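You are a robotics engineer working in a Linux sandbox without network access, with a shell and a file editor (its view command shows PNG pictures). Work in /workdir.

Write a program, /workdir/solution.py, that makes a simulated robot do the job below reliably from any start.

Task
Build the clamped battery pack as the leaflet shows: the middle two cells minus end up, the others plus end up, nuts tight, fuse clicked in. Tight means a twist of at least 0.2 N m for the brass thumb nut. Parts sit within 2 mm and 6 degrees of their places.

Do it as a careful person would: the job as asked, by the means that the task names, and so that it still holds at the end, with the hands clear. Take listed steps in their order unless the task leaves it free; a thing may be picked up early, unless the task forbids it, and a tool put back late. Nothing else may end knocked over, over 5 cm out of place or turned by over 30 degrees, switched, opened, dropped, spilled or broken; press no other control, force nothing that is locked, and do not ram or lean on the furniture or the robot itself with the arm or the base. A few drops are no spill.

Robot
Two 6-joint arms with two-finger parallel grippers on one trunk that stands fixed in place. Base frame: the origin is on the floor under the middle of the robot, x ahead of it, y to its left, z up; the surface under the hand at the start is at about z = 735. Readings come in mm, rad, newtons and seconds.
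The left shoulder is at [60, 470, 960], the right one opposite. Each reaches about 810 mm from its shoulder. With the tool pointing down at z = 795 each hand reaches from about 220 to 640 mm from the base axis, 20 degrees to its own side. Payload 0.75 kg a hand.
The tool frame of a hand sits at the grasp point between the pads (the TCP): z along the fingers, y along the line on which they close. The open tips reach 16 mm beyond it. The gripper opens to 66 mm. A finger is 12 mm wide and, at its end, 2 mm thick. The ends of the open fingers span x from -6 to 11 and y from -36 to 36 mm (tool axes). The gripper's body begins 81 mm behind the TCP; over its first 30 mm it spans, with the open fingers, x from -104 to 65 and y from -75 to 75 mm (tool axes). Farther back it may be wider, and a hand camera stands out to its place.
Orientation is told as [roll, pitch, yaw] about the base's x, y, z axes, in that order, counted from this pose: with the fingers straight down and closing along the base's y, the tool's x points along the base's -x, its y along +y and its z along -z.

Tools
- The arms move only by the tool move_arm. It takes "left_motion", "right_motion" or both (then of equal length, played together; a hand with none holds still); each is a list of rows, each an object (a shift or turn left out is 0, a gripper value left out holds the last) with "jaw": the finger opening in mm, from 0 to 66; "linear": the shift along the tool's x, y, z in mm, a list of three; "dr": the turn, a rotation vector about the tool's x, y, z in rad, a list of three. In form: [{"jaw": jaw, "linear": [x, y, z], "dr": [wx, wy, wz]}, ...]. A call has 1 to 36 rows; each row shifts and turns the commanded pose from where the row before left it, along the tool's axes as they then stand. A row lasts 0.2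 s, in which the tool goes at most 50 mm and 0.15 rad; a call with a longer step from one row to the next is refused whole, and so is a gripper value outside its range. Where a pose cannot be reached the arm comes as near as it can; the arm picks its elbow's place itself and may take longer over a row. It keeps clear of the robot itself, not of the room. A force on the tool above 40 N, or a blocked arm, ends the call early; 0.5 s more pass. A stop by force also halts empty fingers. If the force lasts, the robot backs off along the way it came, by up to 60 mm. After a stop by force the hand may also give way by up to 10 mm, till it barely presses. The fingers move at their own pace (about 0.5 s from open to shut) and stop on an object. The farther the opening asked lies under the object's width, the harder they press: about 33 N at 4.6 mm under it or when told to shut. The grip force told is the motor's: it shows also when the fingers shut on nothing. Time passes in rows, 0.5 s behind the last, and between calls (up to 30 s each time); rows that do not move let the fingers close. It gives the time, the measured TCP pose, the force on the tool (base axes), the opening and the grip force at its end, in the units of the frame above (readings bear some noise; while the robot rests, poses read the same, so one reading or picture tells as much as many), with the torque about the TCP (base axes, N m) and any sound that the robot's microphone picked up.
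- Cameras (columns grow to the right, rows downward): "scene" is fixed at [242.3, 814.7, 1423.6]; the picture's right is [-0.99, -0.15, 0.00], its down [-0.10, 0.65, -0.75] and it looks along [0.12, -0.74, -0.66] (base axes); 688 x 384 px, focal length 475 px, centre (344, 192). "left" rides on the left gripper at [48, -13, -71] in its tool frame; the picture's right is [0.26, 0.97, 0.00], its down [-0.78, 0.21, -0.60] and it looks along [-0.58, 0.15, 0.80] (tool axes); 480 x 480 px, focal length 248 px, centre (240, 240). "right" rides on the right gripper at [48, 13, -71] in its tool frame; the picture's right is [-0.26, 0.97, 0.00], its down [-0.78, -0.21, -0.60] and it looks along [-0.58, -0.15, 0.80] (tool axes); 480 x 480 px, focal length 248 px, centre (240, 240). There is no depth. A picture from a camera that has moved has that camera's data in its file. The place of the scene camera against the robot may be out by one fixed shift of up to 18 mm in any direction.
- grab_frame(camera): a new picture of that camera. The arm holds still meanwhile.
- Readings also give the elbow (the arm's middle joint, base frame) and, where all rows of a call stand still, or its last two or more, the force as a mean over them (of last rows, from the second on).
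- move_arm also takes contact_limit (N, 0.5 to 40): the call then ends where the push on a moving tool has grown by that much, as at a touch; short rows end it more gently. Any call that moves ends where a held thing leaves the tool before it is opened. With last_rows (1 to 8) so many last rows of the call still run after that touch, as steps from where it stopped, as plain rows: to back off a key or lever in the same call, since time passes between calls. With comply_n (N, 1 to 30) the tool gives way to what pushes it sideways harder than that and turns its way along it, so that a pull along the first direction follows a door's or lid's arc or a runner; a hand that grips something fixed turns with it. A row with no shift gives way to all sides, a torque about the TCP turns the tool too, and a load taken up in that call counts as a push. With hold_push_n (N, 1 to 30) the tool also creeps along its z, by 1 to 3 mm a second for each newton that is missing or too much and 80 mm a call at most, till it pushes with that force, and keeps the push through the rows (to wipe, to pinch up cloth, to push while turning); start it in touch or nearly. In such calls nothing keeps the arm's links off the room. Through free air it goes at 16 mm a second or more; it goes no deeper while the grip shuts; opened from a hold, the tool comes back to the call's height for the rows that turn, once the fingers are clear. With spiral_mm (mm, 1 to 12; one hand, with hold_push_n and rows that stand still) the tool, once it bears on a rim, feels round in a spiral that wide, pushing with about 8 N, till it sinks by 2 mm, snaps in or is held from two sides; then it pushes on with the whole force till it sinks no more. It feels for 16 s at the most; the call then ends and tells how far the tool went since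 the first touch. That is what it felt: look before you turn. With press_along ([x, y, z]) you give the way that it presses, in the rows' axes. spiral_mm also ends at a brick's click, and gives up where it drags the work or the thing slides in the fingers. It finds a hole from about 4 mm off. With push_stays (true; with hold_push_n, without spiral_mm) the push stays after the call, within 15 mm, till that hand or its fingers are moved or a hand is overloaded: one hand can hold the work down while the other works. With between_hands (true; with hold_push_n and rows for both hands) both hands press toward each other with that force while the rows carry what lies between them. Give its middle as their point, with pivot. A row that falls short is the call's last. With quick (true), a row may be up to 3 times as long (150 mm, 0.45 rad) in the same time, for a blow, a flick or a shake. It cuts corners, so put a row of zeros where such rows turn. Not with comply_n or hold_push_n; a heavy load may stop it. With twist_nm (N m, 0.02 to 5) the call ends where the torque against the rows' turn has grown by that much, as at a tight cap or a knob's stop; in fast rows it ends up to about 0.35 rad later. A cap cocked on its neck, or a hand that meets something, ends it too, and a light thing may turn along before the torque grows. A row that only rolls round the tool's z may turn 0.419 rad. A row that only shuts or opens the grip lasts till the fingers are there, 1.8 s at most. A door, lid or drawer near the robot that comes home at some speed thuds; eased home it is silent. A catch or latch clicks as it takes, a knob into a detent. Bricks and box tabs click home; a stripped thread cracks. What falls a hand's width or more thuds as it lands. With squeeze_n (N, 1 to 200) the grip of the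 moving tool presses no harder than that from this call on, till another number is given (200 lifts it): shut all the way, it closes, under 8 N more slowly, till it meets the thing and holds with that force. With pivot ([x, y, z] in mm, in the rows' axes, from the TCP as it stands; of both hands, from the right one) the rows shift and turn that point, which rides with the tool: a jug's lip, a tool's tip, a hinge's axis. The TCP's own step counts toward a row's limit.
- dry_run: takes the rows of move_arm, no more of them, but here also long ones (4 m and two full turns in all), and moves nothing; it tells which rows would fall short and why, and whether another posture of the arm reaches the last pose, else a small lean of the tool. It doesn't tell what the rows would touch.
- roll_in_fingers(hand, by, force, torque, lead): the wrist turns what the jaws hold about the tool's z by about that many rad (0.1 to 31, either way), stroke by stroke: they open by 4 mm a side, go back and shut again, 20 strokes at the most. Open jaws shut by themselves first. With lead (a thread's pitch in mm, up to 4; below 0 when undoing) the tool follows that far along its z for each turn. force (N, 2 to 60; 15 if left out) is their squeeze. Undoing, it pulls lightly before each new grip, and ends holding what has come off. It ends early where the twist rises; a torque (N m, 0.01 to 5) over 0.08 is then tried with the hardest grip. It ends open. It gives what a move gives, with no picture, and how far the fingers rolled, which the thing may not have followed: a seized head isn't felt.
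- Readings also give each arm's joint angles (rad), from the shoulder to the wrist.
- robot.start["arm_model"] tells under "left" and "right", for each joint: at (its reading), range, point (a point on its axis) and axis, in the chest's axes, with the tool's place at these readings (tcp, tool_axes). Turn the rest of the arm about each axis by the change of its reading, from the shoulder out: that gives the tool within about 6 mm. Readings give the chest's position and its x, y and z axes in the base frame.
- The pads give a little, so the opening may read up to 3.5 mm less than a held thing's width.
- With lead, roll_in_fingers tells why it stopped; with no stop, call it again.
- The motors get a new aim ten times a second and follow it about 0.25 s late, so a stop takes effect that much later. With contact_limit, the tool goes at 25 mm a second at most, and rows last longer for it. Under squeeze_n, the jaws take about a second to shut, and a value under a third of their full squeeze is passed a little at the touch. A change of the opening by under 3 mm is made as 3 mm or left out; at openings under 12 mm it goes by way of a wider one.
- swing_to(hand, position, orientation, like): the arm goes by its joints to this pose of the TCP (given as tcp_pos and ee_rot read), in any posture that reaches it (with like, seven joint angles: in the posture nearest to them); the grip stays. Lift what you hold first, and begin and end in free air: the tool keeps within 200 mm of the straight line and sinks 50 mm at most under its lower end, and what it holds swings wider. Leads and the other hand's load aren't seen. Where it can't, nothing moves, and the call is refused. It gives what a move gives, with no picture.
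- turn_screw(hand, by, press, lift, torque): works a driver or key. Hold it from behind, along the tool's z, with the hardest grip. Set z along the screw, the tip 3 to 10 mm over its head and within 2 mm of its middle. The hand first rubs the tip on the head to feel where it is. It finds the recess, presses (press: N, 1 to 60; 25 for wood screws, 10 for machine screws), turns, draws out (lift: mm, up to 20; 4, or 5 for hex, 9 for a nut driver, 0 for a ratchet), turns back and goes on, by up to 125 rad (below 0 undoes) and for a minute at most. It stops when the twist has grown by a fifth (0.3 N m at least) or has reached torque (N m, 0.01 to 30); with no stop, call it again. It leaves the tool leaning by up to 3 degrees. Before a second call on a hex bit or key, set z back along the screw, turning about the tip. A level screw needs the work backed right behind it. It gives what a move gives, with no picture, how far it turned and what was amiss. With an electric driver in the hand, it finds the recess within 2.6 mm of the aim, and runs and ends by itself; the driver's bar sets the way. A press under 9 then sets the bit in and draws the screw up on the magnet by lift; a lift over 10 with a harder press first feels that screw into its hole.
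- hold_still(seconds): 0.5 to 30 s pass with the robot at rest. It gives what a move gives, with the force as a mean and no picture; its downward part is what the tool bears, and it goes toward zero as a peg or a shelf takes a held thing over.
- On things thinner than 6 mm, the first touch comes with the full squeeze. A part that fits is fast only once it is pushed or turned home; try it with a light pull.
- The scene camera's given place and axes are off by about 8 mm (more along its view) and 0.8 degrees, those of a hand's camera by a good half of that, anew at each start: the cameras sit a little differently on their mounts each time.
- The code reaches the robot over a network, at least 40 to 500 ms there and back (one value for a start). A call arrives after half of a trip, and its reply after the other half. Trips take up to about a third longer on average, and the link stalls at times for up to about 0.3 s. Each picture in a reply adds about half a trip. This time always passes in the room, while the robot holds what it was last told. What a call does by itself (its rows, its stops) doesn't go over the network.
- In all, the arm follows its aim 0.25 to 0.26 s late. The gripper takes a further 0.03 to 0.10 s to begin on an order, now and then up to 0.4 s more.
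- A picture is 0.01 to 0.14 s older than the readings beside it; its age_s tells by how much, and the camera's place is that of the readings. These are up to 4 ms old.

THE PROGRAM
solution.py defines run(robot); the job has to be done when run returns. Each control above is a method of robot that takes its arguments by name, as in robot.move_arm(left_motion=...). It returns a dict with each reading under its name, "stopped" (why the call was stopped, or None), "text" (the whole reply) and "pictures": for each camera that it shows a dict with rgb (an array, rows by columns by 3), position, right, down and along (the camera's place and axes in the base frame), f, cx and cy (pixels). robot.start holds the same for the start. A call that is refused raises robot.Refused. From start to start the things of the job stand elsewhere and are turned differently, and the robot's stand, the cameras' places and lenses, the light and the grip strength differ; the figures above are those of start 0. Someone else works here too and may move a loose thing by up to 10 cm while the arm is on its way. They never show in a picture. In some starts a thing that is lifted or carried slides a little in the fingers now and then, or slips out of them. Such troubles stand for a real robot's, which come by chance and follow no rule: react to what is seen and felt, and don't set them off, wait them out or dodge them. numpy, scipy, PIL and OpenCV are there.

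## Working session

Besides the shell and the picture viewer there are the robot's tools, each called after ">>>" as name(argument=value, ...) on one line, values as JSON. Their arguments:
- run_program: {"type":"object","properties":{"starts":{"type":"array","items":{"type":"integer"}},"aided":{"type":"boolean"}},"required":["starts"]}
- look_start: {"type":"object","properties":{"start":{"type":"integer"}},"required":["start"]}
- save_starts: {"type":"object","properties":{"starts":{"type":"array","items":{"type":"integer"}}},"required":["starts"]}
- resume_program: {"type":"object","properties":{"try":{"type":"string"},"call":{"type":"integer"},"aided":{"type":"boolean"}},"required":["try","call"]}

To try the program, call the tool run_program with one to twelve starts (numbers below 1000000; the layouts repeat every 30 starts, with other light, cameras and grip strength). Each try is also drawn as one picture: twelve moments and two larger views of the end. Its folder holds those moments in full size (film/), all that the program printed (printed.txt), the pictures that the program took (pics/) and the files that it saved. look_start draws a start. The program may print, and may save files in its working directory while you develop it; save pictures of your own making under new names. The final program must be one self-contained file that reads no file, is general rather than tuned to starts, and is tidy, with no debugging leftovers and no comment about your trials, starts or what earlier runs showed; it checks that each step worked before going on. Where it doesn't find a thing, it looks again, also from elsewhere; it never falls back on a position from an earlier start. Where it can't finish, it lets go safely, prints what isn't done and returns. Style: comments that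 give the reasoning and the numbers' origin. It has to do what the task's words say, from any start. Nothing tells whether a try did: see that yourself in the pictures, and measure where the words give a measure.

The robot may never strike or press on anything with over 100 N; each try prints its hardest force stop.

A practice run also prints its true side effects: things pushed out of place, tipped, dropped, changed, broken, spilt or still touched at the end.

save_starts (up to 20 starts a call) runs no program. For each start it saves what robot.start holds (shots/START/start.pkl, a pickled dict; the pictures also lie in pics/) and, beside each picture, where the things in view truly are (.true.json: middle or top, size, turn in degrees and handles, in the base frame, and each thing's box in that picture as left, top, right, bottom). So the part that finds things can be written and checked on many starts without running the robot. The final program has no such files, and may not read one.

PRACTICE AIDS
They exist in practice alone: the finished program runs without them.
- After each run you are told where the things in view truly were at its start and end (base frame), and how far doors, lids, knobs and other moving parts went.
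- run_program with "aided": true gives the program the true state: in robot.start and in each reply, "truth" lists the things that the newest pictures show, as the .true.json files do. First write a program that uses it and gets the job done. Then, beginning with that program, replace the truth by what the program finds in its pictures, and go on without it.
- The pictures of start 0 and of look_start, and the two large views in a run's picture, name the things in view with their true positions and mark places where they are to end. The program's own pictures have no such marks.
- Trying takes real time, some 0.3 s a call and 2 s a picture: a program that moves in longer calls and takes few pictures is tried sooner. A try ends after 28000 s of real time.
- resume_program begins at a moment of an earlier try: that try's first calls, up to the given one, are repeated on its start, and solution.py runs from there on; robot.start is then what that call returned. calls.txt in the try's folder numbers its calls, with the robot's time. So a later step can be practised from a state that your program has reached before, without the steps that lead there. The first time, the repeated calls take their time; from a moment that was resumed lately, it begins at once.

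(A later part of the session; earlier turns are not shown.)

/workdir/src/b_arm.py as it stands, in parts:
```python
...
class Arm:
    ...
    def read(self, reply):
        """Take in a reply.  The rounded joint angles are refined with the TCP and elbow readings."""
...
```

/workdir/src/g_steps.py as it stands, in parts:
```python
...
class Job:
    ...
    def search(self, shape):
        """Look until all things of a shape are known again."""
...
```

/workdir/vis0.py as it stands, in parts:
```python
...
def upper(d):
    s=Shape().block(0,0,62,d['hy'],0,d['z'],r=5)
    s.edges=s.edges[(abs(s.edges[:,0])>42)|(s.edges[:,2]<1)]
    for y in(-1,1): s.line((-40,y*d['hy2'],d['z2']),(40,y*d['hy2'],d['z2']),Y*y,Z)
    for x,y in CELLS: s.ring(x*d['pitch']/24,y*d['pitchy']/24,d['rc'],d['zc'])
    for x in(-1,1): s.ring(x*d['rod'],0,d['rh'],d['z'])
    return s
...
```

```bash
cd /workdir && cat p_dev.py; cat ed.py build.py tw.sh; sed -n 150,399p src/f_plan.py
```

```text
import pickle,copyreg,traceback,os,time,json,sys
_SH={s.name:s for s in list(COUNTS)+[RODS,WELL,STAND,PACK]}
class _P(pickle.Pickler):
    def persistent_id(s,o):
        if isinstance(o,Shape) and o.name in _SH: return o.name
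        if isinstance(o,Rec): return 'robot'
        if isinstance(o,Task): return 'task%d'%TASKS.index(o)
def _load(f,robot):
    class U(pickle.Unpickler):
        def persistent_load(s,p): return robot if p=='robot' else TASKS[int(p[4:])] if p.startswith('task') else _SH[p]
        def find_class(s,m,n): return globals()[n] if n in('Job','Arm','World','Thing','Fit','Move') else super().find_class(m,n)
    return U(f).load()
class _P2(_P):
    def reducer_override(s,o):
        if type(o).__name__ in('Job','Arm','World','Thing','Fit','Move'): return (copyreg._reconstructor,(dict,dict,{'__cls':type(o).__name__}),None,None,iter(o.__dict__.items()))
        return NotImplemented
def _thaw(o,seen):
    if id(o) in seen: return seen[id(o)]
    if isinstance(o,dict) and '__cls' in o:
        x=seen[id(o)]=object.__new__(globals()[o['__cls']]); x.__dict__.update({k:_thaw(v,seen) for k,v in o.items() if k!='__cls'}); return x
    if isinstance(o,dict): return {k:_thaw(v,seen) for k,v in o.items()}
    if isinstance(o,list):
        x=seen[id(o)]=[]; x+=[_thaw(v,seen) for v in o]; return x
    return o
def thaw(path,robot):
    k,n,j=_load(open(path,'rb'),robot); return k,n,_thaw(j,{})
class Rec:
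    Refused=Exception
    def __init__(s,robot): s.r=robot; s.start=robot.start; s.n=0; s.f=open('rec.pkl','wb'); s.Refused=robot.Refused; s.dump('start',{},robot.start); s.t=0
    def dump(s,name,kw,rep):
        rep=dict(rep); rep['pictures']={c:{k:v for k,v in p.items() if k!='rgb'} for c,p in (rep.get('pictures') or {}).items()}; pickle.dump((s.n,name,kw,rep),s.f); s.f.flush()
    def __getattr__(s,name):
        def call(**kw):
            s.n+=1; rep=getattr(s.r,name)(**kw); s.dump(name,kw,rep); s.t=rep.get('t',s.t)
            if rep.get('heard'): LOG('NOTE heard',name,rep['heard'])
            if rep.get('stopped') or 'out of reach' in rep['text'] or 'would meet' in rep['text']: LOG('!!',name,rep.get('stopped'),'' if rep.get('stopped') else rep['text'][:160].replace('\n',' '))
            return rep
        return call
R=None; LOGF=None; CFG={}
def LOG(*a,loud=False):
    t=' '.join(np.array2string(np.asarray(x,float),precision=1,suppress_small=True,separator=',').replace(' ','') if isinstance(x,(np.ndarray,tuple)) else ('%.2f'%x if isinstance(x,float) else str(x)) for x in a)
    LOGF.write(f'{R.n:4d} {R.t:6.0f} {t}\n'); LOGF.flush()
    if loud: print(R.n,t)
def six(T): v=unstep(T); return np.r_[v[:3],v[3:]/DEG]
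def wrapm(cls,name,before=None,after=None):
    f=getattr(cls,name)
    def g(s,*a,**k):
        c=before(s,*a,**k) if before else None
        r=f(s,*a,**k)
        if after: after(s,c,r,*a,**k)
        return r
    setattr(cls,name,g)
FITS=[('none',None)]*3; TQ=[]
def _fit(v,c,r,shape,guess,prior,blockers=(),*a,**k): v.__dict__.setdefault('drawn',[]).append((shape,r,blockers)); FITS[:]=FITS[-3:]+[(shape.name,r)]
def fs(k=-1): n,f=FITS[k]; return f'{n[:4]}:'+('%.2f/%.2f'%(f.share,f.shown) if f else 'None')
def instrument():
    wrapm(View,'fit',after=_fit)
    wrapm(Arm,'land',lambda s,*a,**k:R.n,lambda s,c,r,hand,*a,**k:LOG('  land',r,R.n-c,(s.hand-hand)[:3,3],'F',s.force))
    wrapm(Arm,'line',None,lambda s,c,r,hand,pace=10,**k:pace<5 and LOG('  line z%.1f'%(hand[2,3]-TABLE),(s.hand-hand)[:3,3],'F',s.force))
    wrapm(Arm,'grip',None,lambda s,c,r,j,**k:LOG('  grip',float(j),s.jaw))
    wrapm(Job,'recover',lambda s,t:LOG(' RECOVER',str(t)[:90],loud=True))
    wrapm(Job,'find_pack',lambda s:s.pack,lambda s,c,r:LOG(' FINDPACK',six(inv(c)@s.pack)))
    wrapm(World,'forget',lambda s,t:LOG(' FORGET',t.shape.name,t.middle))
    wrapm(Job,'check_held',lambda s,v,*a:v.arm.held.grip,lambda s,c,r,v,*a:LOG('  held',r,fs(),six(v.arm.held.grip@inv(c))))
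    wrapm(Job,'sight_pack',lambda s,*a,**k:s.pack,lambda s,c,r,*a,**k:LOG('  pack',r,fs(-2),fs(),six(inv(c)@s.pack)))
    wrapm(Job,'offset',None,lambda s,c,r,v,task,thing,span:LOG('  offset',thing.shape.name,fs(),None if r is None else s.miss(thing,s.pack@thing.seat@r),None if r is None else six(r)[3:]))
    wrapm(Job,'inspect',None,lambda s,c,r,v,task,*a:task in s.done or LOG(' NOT SEATED',task.words,loud=True))
    wrapm(Job,'pick',lambda s,t,m:(LOG(' pick',t.shape.name,t.middle,m.arm.side,'cost',float(m.cost),'w',float(m.width),'lean %.0f'%(angle_between((t.pose@m.grip)[:3,2],-Z)/DEG),'to',m.end[:3,3]),t.pose)[1],lambda s,c,r,t,m:LOG('  picked',r,fs(),(t.pose-c)[:3,3]))
    wrapm(Job,'aim',None,lambda s,c,r,arm,*a:LOG('  miss',s.miss(arm.held),six(inv(s.pack@arm.held.seat)@arm.held.pose)[3:]))
    wrapm(Job,'sink',None,lambda s,c,r,*a:LOG('  sink',r))
    wrapm(Job,'search',lambda s,sh,*a:LOG(' SEARCH',sh.name,loud=True))
    wrapm(Job,'set_down',lambda s,t,m:LOG(' set_down',m.end[:3,3],'%.0f'%(yaw_of(m.end)/DEG)))
    wrapm(Arm,'twist',lambda s,*a:(TQ.clear(),s.hand)[1],lambda s,c,r,*a:LOG('  twist %.2f'%r,' '.join('%d'%(100*t[0]) for t in TQ[1:-1]),'F',TQ[-2][1].round(),(TQ[-2][2]-c)[:3,3]))
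    wrapm(Arm,'play',None,lambda s,*a,**k:TQ.append((s.torque[2],s.force,s.hand)))
    wrapm(Arm,'push',None,lambda s,c,r,rest,f,*a:s.held and s.held.shape is FUSE and s.held.seat is not None and LOG('  push',float(f[2]),JOB.miss(s.held,s.hand@s.held.grip),'F',s.force,s.heard[-20:]))
    wrapm(Job,'hold_down',None,lambda s,c,r,a,n,o:LOG(' hold',a.side,(a.hand[:3,3]-carry(n.pose,Z*18.5)),'F',a.force,'q',a.joints*10))
    wrapm(Job,'let_up',lambda s,a:LOG(' letup',a.hand[:3,3],'F',a.force))
    wrapm(Job,'stroke',None,lambda s,c,r,a,n,*b:LOG(' turn',n.seat[:3,3],s.pack[:2,3],'%.0f'%(yaw_of(s.pack)/DEG)))
    wrapm(Job,'vantage',None,lambda s,c,r,v,h:LOG('  vantage',rot(-Z*yaw_of(h))@(r-h)[:3,3]))
def save(job,k):
    with open(f'ck{k}.pkl','wb') as f: _P2(f).dump((k,R.n,job))
def dostep(job,k):
    if k==17: job.clamp(); LOG('TIGHT',job.tight,loud=not job.tight)
    else: job.survey() if k==-2 else job.place_base() if k==-1 else job.withdraw() if k==19 else job.do(TASKS[:min(k,17)+1])
def run(robot):
    global R,LOGF,JOB
    R=Rec(robot); LOGF=open('log.txt','w'); instrument(); cfg=CFG; t0=time.process_time(); w0=time.time()
    try:
        k0=-2
        if robot.start['t']>1:
            k0,R.n,job=thaw(cfg['resume'].replace('NN',os.getcwd().split('start')[-1].split('_')[0]),R)
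            for a in job.arms: a.read(robot.start); a.bend=1
            for t in job.world.things+job.world.stays: t.__dict__.setdefault('askew',False); t.__dict__.setdefault('twists',[0,0])
        else: job=Job(R)
        JOB=job
        for k in range(k0,cfg.get('upto',20)):
            if k>-2: save(job,k)
            LOG('STEP',k,TASKS[k].words if 0<=k<17 else '','wall %d cpu %d'%(time.time()-w0,time.process_time()-t0))
            dostep(job,k)
        save(job,k+1)
    except Exception as e:
        LOG('FAIL',k,repr(e),loud=True); LOGF.write(traceback.format_exc()); LOGF.flush()
    print('wall',round(time.time()-w0),'calls',R.n,'cpu',round(time.process_time()-t0),__import__('resource').getrusage(0).ru_maxrss//1000)
def sub(f,a,b,n=1):
    f=f if '/' in f or f.startswith('p_') else __import__('glob').glob(f'/workdir/src/{f}_*.py')[0]
    s=open(f).read(); assert s.count(a)==n,(f,a,s.count(a)); open(f,'w').write(s.replace(a,b))
def cut(f,a,b,new):
    f=f if '/' in f or f.startswith('p_') else __import__('glob').glob(f'/workdir/src/{f}_*.py')[0]
    s=open(f).read(); i=s.index(a); j=s.index(b,i) if b else len(s); open(f,'w').write(s[:i]+new+s[j:])
import sys,glob
parts=sorted(glob.glob('/workdir/src/[a-y]_*.py'))
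s=''.join(open(p).read() for p in parts)
for extra in sys.argv[1:]: s+='\n\n'+open('/workdir/'+extra).read()
open('/workdir/solution.py','w').write(s)
python3 lg.py $1 17 17 land grip ' pack ' | awk '/ twist /{p=$0; next} / turn /{print p,$3,$4,$5; p=""; next} {print}' | sed 's/twist //' | cut -c1-130        grips, postures = GRIPS[self.shape], self.postures[arm][row]
        jaw, best = opening(grips.widths[row], self.play), (np.inf, None)
        for turn in np.argsort(postures):
            if postures[turn] >= best[0]:
                break
            grip = grips.hands[row, turn]
            hand = skewed(self.pose @ grip, self.skew)
            gap, doubt = (room(arm, hand, jaw, points[points[:, 2] > hand[2, 3] + 1]) for points in self.around)
            gap = min(gap, room(arm, grip, jaw, self.shape.skin, blades=False) + 4)
            # A light part may be brushed by a fingertip.  The relief is a guess, so it forbids nothing.
            cost = postures[turn] + 6 * math.exp(-gap / 3) + 4 * math.exp(-doubt / 12) if gap > -2 else np.inf
            best = min(best, (cost, grip), key=lambda pair: pair[0])
        return best


def plan_move(start, end):
    """The best way to take a thing from one station to another in one go.  Its cost is infinite if there is none."""
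    grips, best = GRIPS[start.shape], Move(np.inf)
    for arm in start.postures:
        bounds = start.postures[arm].min(1) + end.postures[arm].min(1) + grips.costs
        for row in np.argsort(bounds):
            if bounds[row] >= best.cost:
                break
            (first, grip), (second, last_grip) = start.best_turn(arm, row), end.best_turn(arm, row)
            if first + second + grips.costs[row] < best.cost:
                best = Move(first + second + grips.costs[row], arm, grip, grips.widths[row],
                            end.pose @ last_grip @ inv(grip), start.skew)
    return best


def rests_on_bench(shape):
    return [rest for stance in STANCES for rest in stance.rests
            if stance.shape is shape and carry(rest, shape.skin)[:, 2].min() < 1]


def relay_spots(world, thing):
    """Free spots for a thing, what it costs to have it stand near tall things there, and each arm's postures."""
    rests = [rest for rest in rests_on_bench(thing.shape) if thing.shape.ends or abs(rest[2, 2]) > 0.5]       # none that would roll
    spots = np.vstack([world.spots(thing, rest, 16) for rest in rests])
    most = 300000 // GRIPS[thing.shape].hands[..., 0, 0].size       # for the sake of time
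    spots = spots[np.linspace(0, len(spots) - 1, min(len(spots), most, 700)).astype(int)]
    tall = np.vstack([world.solids(thing), world.relief])
    tall = tall[tall[:, 2] > TABLE + 40][::5, :2]
    crowding = np.array([6 * np.exp(-norm(tall - spot[:2, 3], axis=1).min() / 40) for spot in spots])
    return spots, crowding, {arm: ease(arm, thing.shape, spots).min(-1) for arm in world.arms}


def plan_relay(world, thing, start, end, spots, crowding, postures):
    """The best way to a free spot from which the thing can be built in."""
    grips, best = GRIPS[thing.shape], Move(np.inf)
    costs = RELAY_COST + crowding + norm(spots[:, :2, 3] - start.pose[:2, 3], axis=1) / 400
    for station in (start, end):
        rows = {arm: [station.best_turn(arm, row)[0] for row in range(len(grips.costs))] for arm in world.arms}
        costs += np.min([(postures[arm] + rows[arm] + grips.costs).min(-1) for arm in world.arms], 0)
    for tried, k in enumerate(np.argsort(costs)[:160:4]):
        if costs[k] + tried / 3 >= best.cost:
            break
        spot = Station(world, thing, spots[k])
        move = plan_move(start, spot)
        move.cost += plan_move(spot, end).cost + RELAY_COST
        best = min(best, move, key=lambda move: move.cost)
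    return best


def drawn_in(arm, hand, least=0.0):
    """The hand pose moved toward its shoulder by so much, and further till it can be reached."""
    inward = np.append(unit((shoulder(arm.sign) - hand[:3, 3])[:2]), 0)
    hands = pose(np.arange(least, 250, 5)[:, None] * inward) @ hand
    return hands[arm.reaches(hands).argmax()]


def sweep(joints):
    """Rows of joint angles through these waypoints, easing in and out of each."""
    rows = []
    for a, b in zip(joints, joints[1:]):
        # At the fastest, 0.13 rad a row, and 0.075 rad (about 40 mm) for the three joints that carry the hand.
        count = int(np.max(np.abs(b - a) / np.repeat([0.075, 0.13], 3)) * math.pi / 2) + 2
        if np.abs(b - a).max() > 1e-3:
            rows += list(a + (b - a) * (1 - np.cos(np.linspace(0, math.pi, count + 1)[1:, None])) / 2)
    return np.array(rows or joints[-1:])


def route(world, arm, goal):
    """Rows of joint angles to a hand pose: up, across with room to spare, and down."""
    points = np.vstack([world.solids(arm.held)[::2], world.relief])
    load = carry(arm.held.grip, np.vstack(arm.held.shape.hulls)) if arm.held else np.zeros((1, 3))
    low, high = load.min(0), load.max(0)
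    sag = 20 if arm.held and arm.held.shape is PACK else 0       # under its 0.6 kg, as measured far out
    best = np.inf, None
    for rise, pull in grid(np.arange(0, 200, 20), [0, 50, 110]):
        cost = rise / 40 + pull / 50
        if cost >= best[0]:
            continue
        level = min(arm.hand[2, 3], goal[2, 3]) + rise
        first, last = (pose(Z * max(0, level - end[2, 3])) @ end for end in (arm.hand, goal))
        ways = arm.joints_for(np.array([drawn_in(arm, first), drawn_in(arm, first, pull),
                                        drawn_in(arm, last, pull), drawn_in(arm, last)]))
        for hand in pose(-Z * sag) @ arm.hand_at(sweep(ways)[::2]):
            near = points[norm(points[:, :2] - hand[:2, 3], axis=1) < 240]
            seen = carry(inv(hand), near)
            gap = min(room(arm, hand, max(arm.jaw, 20), near), carry(hand, load)[:, 2].min() - TABLE - BLOCK_TOP,
                      np.maximum(low - seen, seen - high).max(1).min(initial=30))
            cost += max(0, 24 - gap) ** 2 / 40      # in motion the hand strays by 10 mm and more
        if cost < best[0]:
            best = cost, ways
    first, last = arm.hand_at(best[1][[0, -1]])
    return np.vstack([arm.straight(arm.hand, first, 20), sweep(best[1]), arm.straight(last, goal, 20)])


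def plan_task(world, pack, task):
    """A thing for a task, a move for it, and whether that ends in the pack or on the way there.  No thing if there is none."""
    seat, rise = pack @ pose(Z * task.drop) @ task.seat, task.gate + 30
    loose = [thing for thing in world.all(task.shape) if thing.seat is None]
    on_pack = [thing for thing in loose if np.abs(carry(inv(pack), thing.middle)[:2] / (62, 29)).max() < 1]
    things = on_pack or [thing for thing in loose if task.takes(thing)] or loose
    things.sort(key=lambda thing: norm(thing.middle - seat[:3, 3]))
    end = Station(world, things[0], seat, rise)
    spots, best = functools.cache(lambda thing: relay_spots(world, thing)), (None, Move(np.inf), False)
    # Where no hand gets square to a thing, the fingers come askew and turn it as they close.
    for skew, cost in ((0, 0), (10, 5), (-10, 5), (20, 12), (-20, 12)):
        starts = functools.cache(lambda thing: Station(world, thing, thing.pose, skew=skew * DEG))
        for final in (True, False):
            for rank, thing in enumerate(things):
                if best[1].cost > cost + (1 if final else RELAY_COST + 3 + 6 * rank):
                    move = plan_move(starts(thing), end) if final else plan_relay(world, thing, starts(thing), end, *spots(thing))
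                    move.cost += cost
                    best = min(best, (thing, move, final), key=lambda option: option[1].cost)
    return best


def awkwardness(sites, x):
    """How ill poses of the pack suit the tightening of its nut at x.  Up to 1 will do.

    The hand on that nut's side has to stand upright over it, which the links allow up to 582 mm from its shoulder.
    The other leans onto the other nut, up to 680 mm off.  They clear each other if the pack is within 32 degrees of crosswise.
    """
    middle, half = sites[..., :2, 3], x * sites[..., :2, 0]
    near, far = (np.where(sign * half[..., 1:] > 0, shoulder(1)[:2], shoulder(-1)[:2]) for sign in (1, -1))
    return np.max([(norm(middle + half - near, axis=-1) - 482) / 100, (norm(middle - half - far, axis=-1) - 580) / 100,
                   np.abs(sites[..., 0, 0]) / math.sin(32 * DEG)], 0)


def apart(sites, other):
    """About how far the pack's ends move between poses."""
    return norm((sites - other)[..., :2, [0, 3]] * (60, 1), axis=(-2, -1))


def nut_costs(sites, x, last):
    """What it costs to tighten the nut at x with the pack at these sites, and then the other unless this is the last."""
    this, other = (4 * ill ** 2 + 12 * (ill > 1) for ill in (awkwardness(sites, x), awkwardness(sites, -x)))
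    return 2 * this + (not last) * np.minimum(other, 16)


def task_costs(world, thing, task):
    """A function that gives for sites of the pack what a task costs there, by the grips that the thing's rest allows."""
    grips, relayed = GRIPS[thing.shape], relay_spots(world, thing)[2]
    taking = {arm: np.minimum(ease(arm, thing.shape, thing.pose).min(-1), relayed[arm].min(0) + RELAY_COST) + grips.costs
              for arm in world.arms}
    costs = lambda sites: np.min([(ease(arm, thing.shape, sites @ task.seat, task.rise).min(-1) + taking[arm]).min(-1)
                                  for arm in world.arms], 0)
    return lambda sites: np.maximum(costs(sites), costs(pose(-X * 15) @ sites))       # with room to spare from the trunk


def plan_shift(world, pack, costs_at):
    """The move that brings the stacked pack to a site that suits the next step, by a function that gives its costs."""
    best, start = Move(np.inf), Station(world, pack, pack.pose)
    for margin, cost in ((18, 0), (12, 2), (7, 6)):
        spots = world.spots(pack, pose(), margin)
        # Well in from the bench's front edge, and by a short way.
        costs = cost + np.exp((310 - spots[:, 0, 3]) / 20) + apart(spots, pack.pose) / 80
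        costs += costs_at(spots) if len(spots) else 0
        for k in np.argsort(costs)[:30]:
            if costs[k] < best.cost:
                move = plan_move(start, Station(world, pack, spots[k]))
                move.cost += costs[k]
                best = min(best, move, key=lambda move: move.cost)
    return best


def in_the_way(world, site):
    """The things on the bench that lie too near to where the base is to stand."""
    near = distance_to(Thing(PACK, site).footprint()) < 12
    return [thing for thing in world.things if thing.shape is not BASE and thing.underside < 2 and (near & thing.footprint()).any()]


def plan_setup(world, site, tasks):
    """The next thing to move and its move, so that the base comes to stand at a site.  No thing if it stands there."""
    base = world.all(BASE)[0]
    if apart(base.pose, site) < 8:
        return None, Move(0)
    for thing in in_the_way(world, site):
        task = next(task for task in tasks if task.shape is thing.shape)
        seat = Station(world.with_only([]), thing, site @ task.seat, task.gate + 30)
        reserved = world.with_only(world.things + [Thing(PACK, site)])
        return thing, plan_relay(reserved, thing, Station(world, thing, thing.pose), seat, *relay_spots(reserved, thing))
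    return base, plan_move(Station(world, base, base.pose), Station(world, base, site))


def rehearse(world, site, tasks):
    """What the job would cost with the base at this site, as the growing pack gets in the way."""
    world, total = world.with_only(map(copy.copy, world.things)), 0
    while (step := plan_setup(world, site, tasks))[0]:
        thing, move = step
        if not move.arm:
            return np.inf
        thing.pose, total = move.end, total + move.cost
    for task in tasks:
        thing, move, _ = plan_task(world, site, task)
        total += min(move.cost, 100)
        if thing:
            thing.pose, thing.seat = site @ task.seat, task.seat
    return total


def plan_site(world, tasks):
    """The pose of the base in which the job is easiest.  Loose parts can be cleared away for it; the rack and the block not."""
    base, loose = world.all(BASE)[0], list(world.things)
    bench = world.with_only(thing for thing in world.things if thing.underside > 2)

    def shifting(sites):       # what it would cost to shift the stacked pack for its nuts
        ill = np.array([awkwardness(sites, x) for x in (-ROD_X, ROD_X)])
        return np.clip((ill - 0.75) * 50, 0, 12).sum(0)

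    sites, extras = base.pose[None], np.zeros(1)
    for margin, cost in ((18, 0), (12, 3), (7, 8)):
        free = bench.spots(base, pose(), margin)
        stretch = sum((norm(free[:, :2, 3] - shoulder(arm.sign)[:2], axis=1) / 300) ** 4 for arm in world.arms)
        free = free[np.argsort(stretch + shifting(free) / 3)[:330:3]]
        sites, extras = np.vstack([sites, free]), np.r_[extras, np.full(len(free), RELAY_COST + cost)]
    extras += shifting(sites)
    # The cost by reach alone ranks the sites that are worth rehearsing.
    costs = extras + [0, *(RELAY_COST * len(in_the_way(world, site)) for site in sites[1:])]
    for task in tasks:
        thing = next((thing for thing in loose if task.takes(thing)), None)
        if thing:
            loose.remove(thing)
            direct = relayed = np.inf
            for arm in world.arms:
                onward = ease(arm, task.shape, sites @ task.seat, task.rise).min(-1) + GRIPS[task.shape].costs
                direct = np.minimum(direct, (onward + ease(arm, task.shape, thing.pose).min(-1)).min(-1))
                relayed = np.minimum(relayed, onward.min(-1) + RELAY_COST + 2)
            costs += np.minimum(direct, relayed)
    tried = []
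    for k in np.argsort(costs):
        if len(tried) == 8 or any(costs[k] + 20 + 6 * len(tried) >= cost for cost, _ in tried):       # clearances add 20 at least
            break
        if all(apart(sites[k], other) > 35 for _, other in tried):
            tried.append((extras[k] + rehearse(world, sites[k], tasks), sites[k]))
    cost, site = min(tried, key=lambda pair: pair[0])
    return site if cost < np.inf else base.pose
```

```bash
cd /workdir && for s in 62 103 63 96; do echo == $s; grep -n -i -E "twist|stroke|trouble" runs/039_start$s/log.txt | tail -32 | cut -c1-260; done
```

```text
== 62
478: 685   1205   twist 5.14 2 F [-2.,2.,11.] [2.1,2.2,-1.8]
484: 693   1218   twist 5.15 5 F [-0.,0.,12.] [2.3,1.9,-1.7]
490: 703   1233   twist 5.14 1 F [-1.,0.,12.] [2.,2.1,-2.]
496: 713   1249   twist 5.15 2 F [0.,-2.,12.] [1.1,1.4,-2.]
502: 724   1266   twist 5.14 2 F [0.,-1.,12.] [3.7,2.4,-1.7]
508: 733   1280   twist 5.15 5 F [2.,-3.,12.] [2.6,2.,-1.6]
513: 740   1291   twist 4.94 0 F [1.,-2.,13.] [3.6,3.8,-1.9]
519: 753   1325   twist 5.14 1 F [-5.,-8.,10.] [-4.7,2.5,-3.]
525: 761   1338   twist 5.14 8 F [0.,0.,13.] [-3.5,2.3,-2.3]
531: 771   1354   twist 5.14 2 F [6.,10.,15.] [-4.,2.9,-2.6]
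537: 780   1368   twist 5.14 5 F [3.,6.,13.] [-2.8,1.8,-3.5]
543: 791   1385   twist 5.14 5 F [0.,-2.,14.] [-1.6,-0.8,-3.1]
549: 800   1399   twist 5.14 8 F [-0.,0.,10.] [-3.7,2.,-4.4]
555: 809   1414   twist 4.96 3 F [2.,3.,12.] [-3.8,2.1,-2.5]
565: 843   1470   twist 4.35 3 2 4 1 10 8 10 18 19 9 20 21 28 0 9 28 30 F [5.,-1.,2.] [9.,7.8,-2.1]
571: 860   1491   twist 2.55 -1 22 1 20 3 16 13 13 13 27 F [-4.,7.,6.] [-2.4,11.8,-3.7]
577: 880   1514   twist 3.08 14 -2 16 4 12 0 18 -4 15 5 28 9 F [-0.,4.,0.] [1.7,13.3,-4.1]
597: 939   1613   twist 2.82 2 18 -1 21 0 20 2 16 21 17 14 F [0.,4.,1.] [0.6,12.9,-4.6]
603: 949   1624   twist 0.77 21 11 7 F [-2.,-3.,15.] [-6.9,-4.7,-1.6]
609: 962   1639   twist 1.01 25 3 4 28 F [-2.,-4.,4.] [-9.5,-2.4,-1.9]
629:1017   1732   twist 1.26 -2 20 9 18 32 F [-7.,3.,14.] [-9.8,1.4,-2.5]
635:1029   1745   twist 1.28 1 17 9 16 13 F [-7.,4.,2.] [-9.8,0.9,-2.3]
641:1040   1758   twist 0.76 7 8 13 F [-4.,-4.,12.] [-7.8,-4.8,-0.9]
647:1053   1772   twist 0.76 9 15 5 F [-2.,-5.,10.] [-7.6,-3.6,-1.6]
653:1063   1783   twist 0.76 24 21 6 F [-3.,-4.,0.] [-7.5,-4.1,-1.3]
662:1076   1811 FAIL 17 Trouble('a nut does not get tight')
674:    raise Trouble('a nut does not get tight')
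675:<run_path>.Trouble: a nut does not get tight
== 103
482: 642   1128   twist 5.14 2 F [-0.,-2.,10.] [-3.7,1.8,-1.3]
488: 650   1141   twist 5.14 3 F [3.,4.,12.] [-3.6,1.9,-1.2]
494: 658   1155   twist 5.14 7 F [4.,5.,14.] [-3.6,2.,-0.9]
500: 666   1168   twist 5.14 5 F [-1.,-2.,12.] [-3.4,1.7,-1.1]
505: 673   1180   twist 5.14 6 F [-2.,-1.,11.] [-4.,1.9,-1.1]
511: 681   1194   twist 5.14 4 F [0.,0.,14.] [-2.6,1.1,-1.1]
516: 688   1206   twist 4.97 1 F [2.,2.,16.] [-4.5,1.6,-1.]
522: 699   1234   twist 5.15 5 F [1.,-1.,13.] [4.,2.,-0.8]
527: 706   1247   twist 5.14 7 F [1.,-1.,13.] [3.3,2.,-0.9]
532: 713   1259   twist 5.14 8 F [2.,-3.,13.] [3.7,2.,-2.4]
537: 720   1271   twist 5.14 10 F [3.,-5.,14.] [3.5,2.,-1.6]
542: 727   1283   twist 5.15 9 F [-1.,-1.,11.] [3.2,1.9,-1.9]
548: 736   1298   twist 5.14 5 F [3.,-3.,13.] [4.,2.1,-1.6]
554: 747   1316   twist 4.95 2 F [2.,-4.,15.] [3.2,1.6,-1.4]
564: 784   1383   twist 4.62 3 0 4 2 4 7 9 9 9 0 7 14 15 28 28 16 36 22 F [-0.,7.,-1.] [-10.,8.,-0.8]
583: 838   1496   twist 3.31 24 18 17 26 11 28 8 27 24 27 27 36 49 F [-4.,-5.,8.] [-11.4,-4.1,-3.1]
595: 864   1548   twist 1.27 21 23 30 24 30 F [-3.,4.,7.] [-3.4,3.,-0.9]
== 63
471: 595   1266   twist 5.15 3 F [-0.,-1.,11.] [-3.5,1.8,-1.]
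476: 602   1281   twist 5.14 3 F [-1.,-1.,11.] [-3.6,1.5,-1.5]
481: 609   1296   twist 5.15 2 F [1.,4.,10.] [-3.9,2.1,-2.7]
486: 616   1310   twist 5.14 5 F [-0.,2.,11.] [-4.2,1.9,-1.5]
492: 627   1332   twist 5.14 2 F [2.,4.,12.] [-3.6,1.5,-1.9]
498: 636   1350   twist 5.14 3 F [-0.,1.,12.] [-3.5,2.,-1.5]
504: 644   1366   twist 4.94 6 F [0.,1.,11.] [-4.,1.6,-1.1]
510: 655   1399   twist 5.14 -1 F [-3.,4.,11.] [2.9,2.2,-1.9]
516: 663   1415   twist 5.14 2 F [0.,-0.,12.] [2.7,1.9,-1.2]
522: 671   1431   twist 5.14 4 F [2.,-6.,14.] [2.2,1.6,-1.6]
528: 679   1448   twist 5.14 0 F [1.,-2.,12.] [2.2,1.7,-1.8]
533: 686   1462   twist 5.14 3 F [-2.,4.,11.] [2.7,2.3,-2.2]
539: 696   1482   twist 5.14 -1 F [1.,-4.,14.] [2.9,2.,-1.9]
544: 703   1497   twist 4.95 3 F [-0.,2.,12.] [2.7,2.8,-2.]
554: 740   1576   twist 4.36 2 1 1 -1 4 6 7 8 7 8 3 7 19 20 27 21 15 F [1.,8.,8.] [-10.4,5.2,-0.9]
573: 782   1688   twist 1.25 11 32 19 24 57 F [2.,-4.,11.] [4.5,-7.2,-1.6]
585: 814   1760   twist 2.80 19 22 25 15 19 15 27 28 36 26 46 F [0.,6.,10.] [1.1,10.3,-1.2]
== 96
649: 841   1534   twist 5.15 3 F [0.,2.,10.] [3.8,3.1,-1.1]
654: 848   1548   twist 5.15 4 F [3.,-3.,10.] [4.1,3.6,-1.9]
659: 855   1561   twist 5.15 2 F [1.,-3.,13.] [3.5,3.1,-1.8]
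664: 862   1574   twist 5.15 3 F [-0.,1.,12.] [2.7,2.9,-2.]
670: 870   1588   twist 5.14 7 F [1.,0.,11.] [3.,2.3,-1.3]
675: 877   1601   twist 5.14 5 F [-0.,1.,10.] [3.8,3.8,-1.3]
680: 884   1614   twist 4.94 2 F [0.,2.,9.] [4.,4.4,-2.2]
686: 895   1642   twist 5.15 4 F [-0.,1.,11.] [3.3,2.4,-2.3]
691: 902   1655   twist 5.15 0 F [3.,-6.,16.] [3.7,2.4,-2.1]
697: 911   1671   twist 5.15 8 F [0.,-1.,11.] [3.5,2.,-2.3]
702: 918   1684   twist 5.14 4 F [-0.,1.,11.] [3.6,2.2,-1.8]
708: 927   1700   twist 5.14 6 F [1.,-2.,12.] [3.5,2.3,-1.3]
713: 934   1712   twist 5.15 5 F [-1.,0.,10.] [3.5,2.1,-1.9]
718: 941   1726   twist 4.93 4 F [1.,-2.,12.] [4.1,3.2,-1.7]
728: 981   1798   twist 5.13 7 4 8 7 6 6 8 8 8 7 6 12 5 9 9 8 14 13 17 21 F [2.,-3.,9.] [2.5,1.9,-1.]
733: 991   1813   twist 1.01 21 26 33 35 F [-2.,2.,5.] [-3.2,1.,-0.8]
745:1022   1875   twist 1.52 15 23 7 21 31 36 F [1.,-0.,8.] [-0.3,-4.6,-1.]
```

```bash
cd /workdir && python3 - <<'E'
import glob,re
for d in sorted(glob.glob('runs/03[4-9]_start*')):
    try: L=open(d+'/log.txt').read().split('\n')
    except: continue
    out=[];cur=None
    for l in L:
        m=re.search(r' pick (narrow|wide).* (left|right) cost',l)
        if m: cur=m.group(1)[0]+m.group(2)[0].upper()
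        elif ' pick ' in l: cur=None
        m=re.search(r'grip 0.00 ([\d.]+)',l)
        if m and cur: out.append(cur+m.group(1)[:4]); cur=None
    if out: print(d[5:],' '.join(out))
E
grep -n "LOOKALIKE" src/*.py; grep -n "WIDE\b" src/c_shapes.py; grep -n "NUT" src/c_shapes.py
```

```text
034_start20 nL44.9 wL45.2 wL45.2 nL44.9
034_start21 nL44.8 nL44.8 wL45.0 wL45.0 wL45.0 nL44.8
034_start22 nL44.9 wL45.1 wL45.1 nL44.9
034_start23 nL44.9 wL45.1 wL45.1 nL44.9 wL45.1
034_start24 nL45.0 wL45.3 wL45.3 nL45.0
034_start25 nL44.8 wL45.0
037_start26 nL44.8 wL45.1 wL45.1 nL44.8
037_start28 nL44.8 wL45.2 wL45.2 nL44.8
037_start29 nL44.7 wL45.0 wL45.0 wL45.0 nL44.7 nL45.0
037_start31 nR44.7 wR45.0 wR45.0 wL45.0 nL44.7 wR45.0
037_start36 nL44.8 wL45.1 wL45.1 nL44.8
037_start37 nL44.9 nL44.9 nL44.9 wL45.2 wL45.2 nL44.9
037_start42 nL44.8 nL44.8 wL45.2 wR45.2 wL45.2 nL44.8
037_start43 nL44.8 wL45.2 wL45.2 nL44.8
037_start44 nL44.8 wL45.1 wL45.1 nL44.8
037_start49 nR44.9 nR44.9 wL45.1 wL45.1 nR0.00 wL45.1 wL45.1 wL45.1 nL44.9 wL45.1 nL44.8 nL49.6 nL44.8 nL44.8 nL44.8 nL44.8
038_start33 nL44.8 wL45.1 wL45.1
038_start34 nL45.0 wL45.0 wL45.0 nL45.0
038_start47 nL45.0 wL45.1
038_start56 nL44.9 nL44.9 wL45.1 wL45.1
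038_start57 nL44.9 wL45.2 wL45.2 wL44.9 nL44.9 nL44.9 wL45.2
038_start59 nL44.8 wL45.0 wL45.0 nL44.8
038_start60 nL44.9 nL44.9 wL45.2 wL45.2 nL44.9
038_start66 nL44.9 wL45.1 wL45.1 nL44.9
038_start67 nL45.1 wL45.1 wL0.00 wL0.00 wL45.1 wL45.1 wL0.00 wL0.00 wL0.00 wL0.00 wL0.00 wL0.00 wL0.00 wL0.00 wL8.90 wL45.5
038_start73 nL44.9 wL45.1 wL45.1 nL44.9 nR44.9
038_start79 nL45.0 wL45.0 wL45.0 nL45.0
039_start103 nL44.9 wL45.2 wL45.2 nL44.9
039_start107 nL44.8 wL45.2 wL45.2 nL44.8
039_start109 nL44.8 wL45.1 wL45.1 wR45.1 nL44.8
039_start54 nL44.8 wL45.1 wL45.1 nL44.8
039_start55 nL44.9 wL45.1 wL45.1 nL44.9 nL44.9
039_start62 nL44.9 wL45.1 wL45.1 nL44.9
039_start63 nL44.9 wL45.2 wL45.2 nL44.9
039_start86 nL44.8 wL45.0 wL45.0 nL44.8
039_start89 nL44.8 wL45.1 wL45.1 nL44.8
039_start90 nL44.8 wL45.1 wL45.1 wL44.2 nL44.8 nL44.8 nL44.8
039_start96 nL44.8 wL45.2 wL45.2 nL44.8 nL44.8 nL44.8 nL0.00 nL49.9 nL44.8 wL45.2 nL44.6
039_start97 nL44.8 wL45.1 wL45.1 nL44.8
src/c_shapes.py:222:LOOKALIKE = {BASE: EITHER_WAY[1], UPPER: EITHER_WAY[1], TERMINAL: EITHER_WAY[1], CELL: END_OVER_END,
src/e_world.py:182:        if thing.handled or thing.shape not in LOOKALIKE:
src/e_world.py:184:        turned, votes = thing.pose @ LOOKALIKE[thing.shape], 0
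164:WIDE = Shape('wide plate', crease=0.15).box(22.5, 23, 0, 4, corner=2, foot=1, gap=1.5)
177:SLABS, PLATES = (BASE, LOWER, UPPER, TERMINAL), (NARROW, WIDE)
178:COUNTS = {BASE: 1, LOWER: 1, UPPER: 1, TERMINAL: 1, WIDE: 2, NARROW: 2, CELL: 6, SLEEVE: 2, NUT: 2, FUSE: 1}
223:             WIDE: flat(0, 0, 0, 90 * DEG)}
233:      for plate, half in ((WIDE, 22.5), (NARROW, 10.5)) for z in (RACK, 0)),
118:ROD_X, ROD_TOP, NUT_WIDTH = 50.0, 102.0, 24.8
169:NUT = Shape('nut', 0).post(0, 0, 12.4, 5, 14, foot=0.6).ring(0, 0, 2.7, 14, 2.0)
170:NUT.post(0, 0, 7, 0, 5, weight=0.2, foot=0, top=0)
178:COUNTS = {BASE: 1, LOWER: 1, UPPER: 1, TERMINAL: 1, WIDE: 2, NARROW: 2, CELL: 6, SLEEVE: 2, NUT: 2, FUSE: 1}
239:    Stance(NUT, [pose()], washer('yellow', 12.4, 14)),
240:    Stance(NUT, lying(19, 12.4), oblong('yellow', 6, 12.4, 12.4), usual=False),
```

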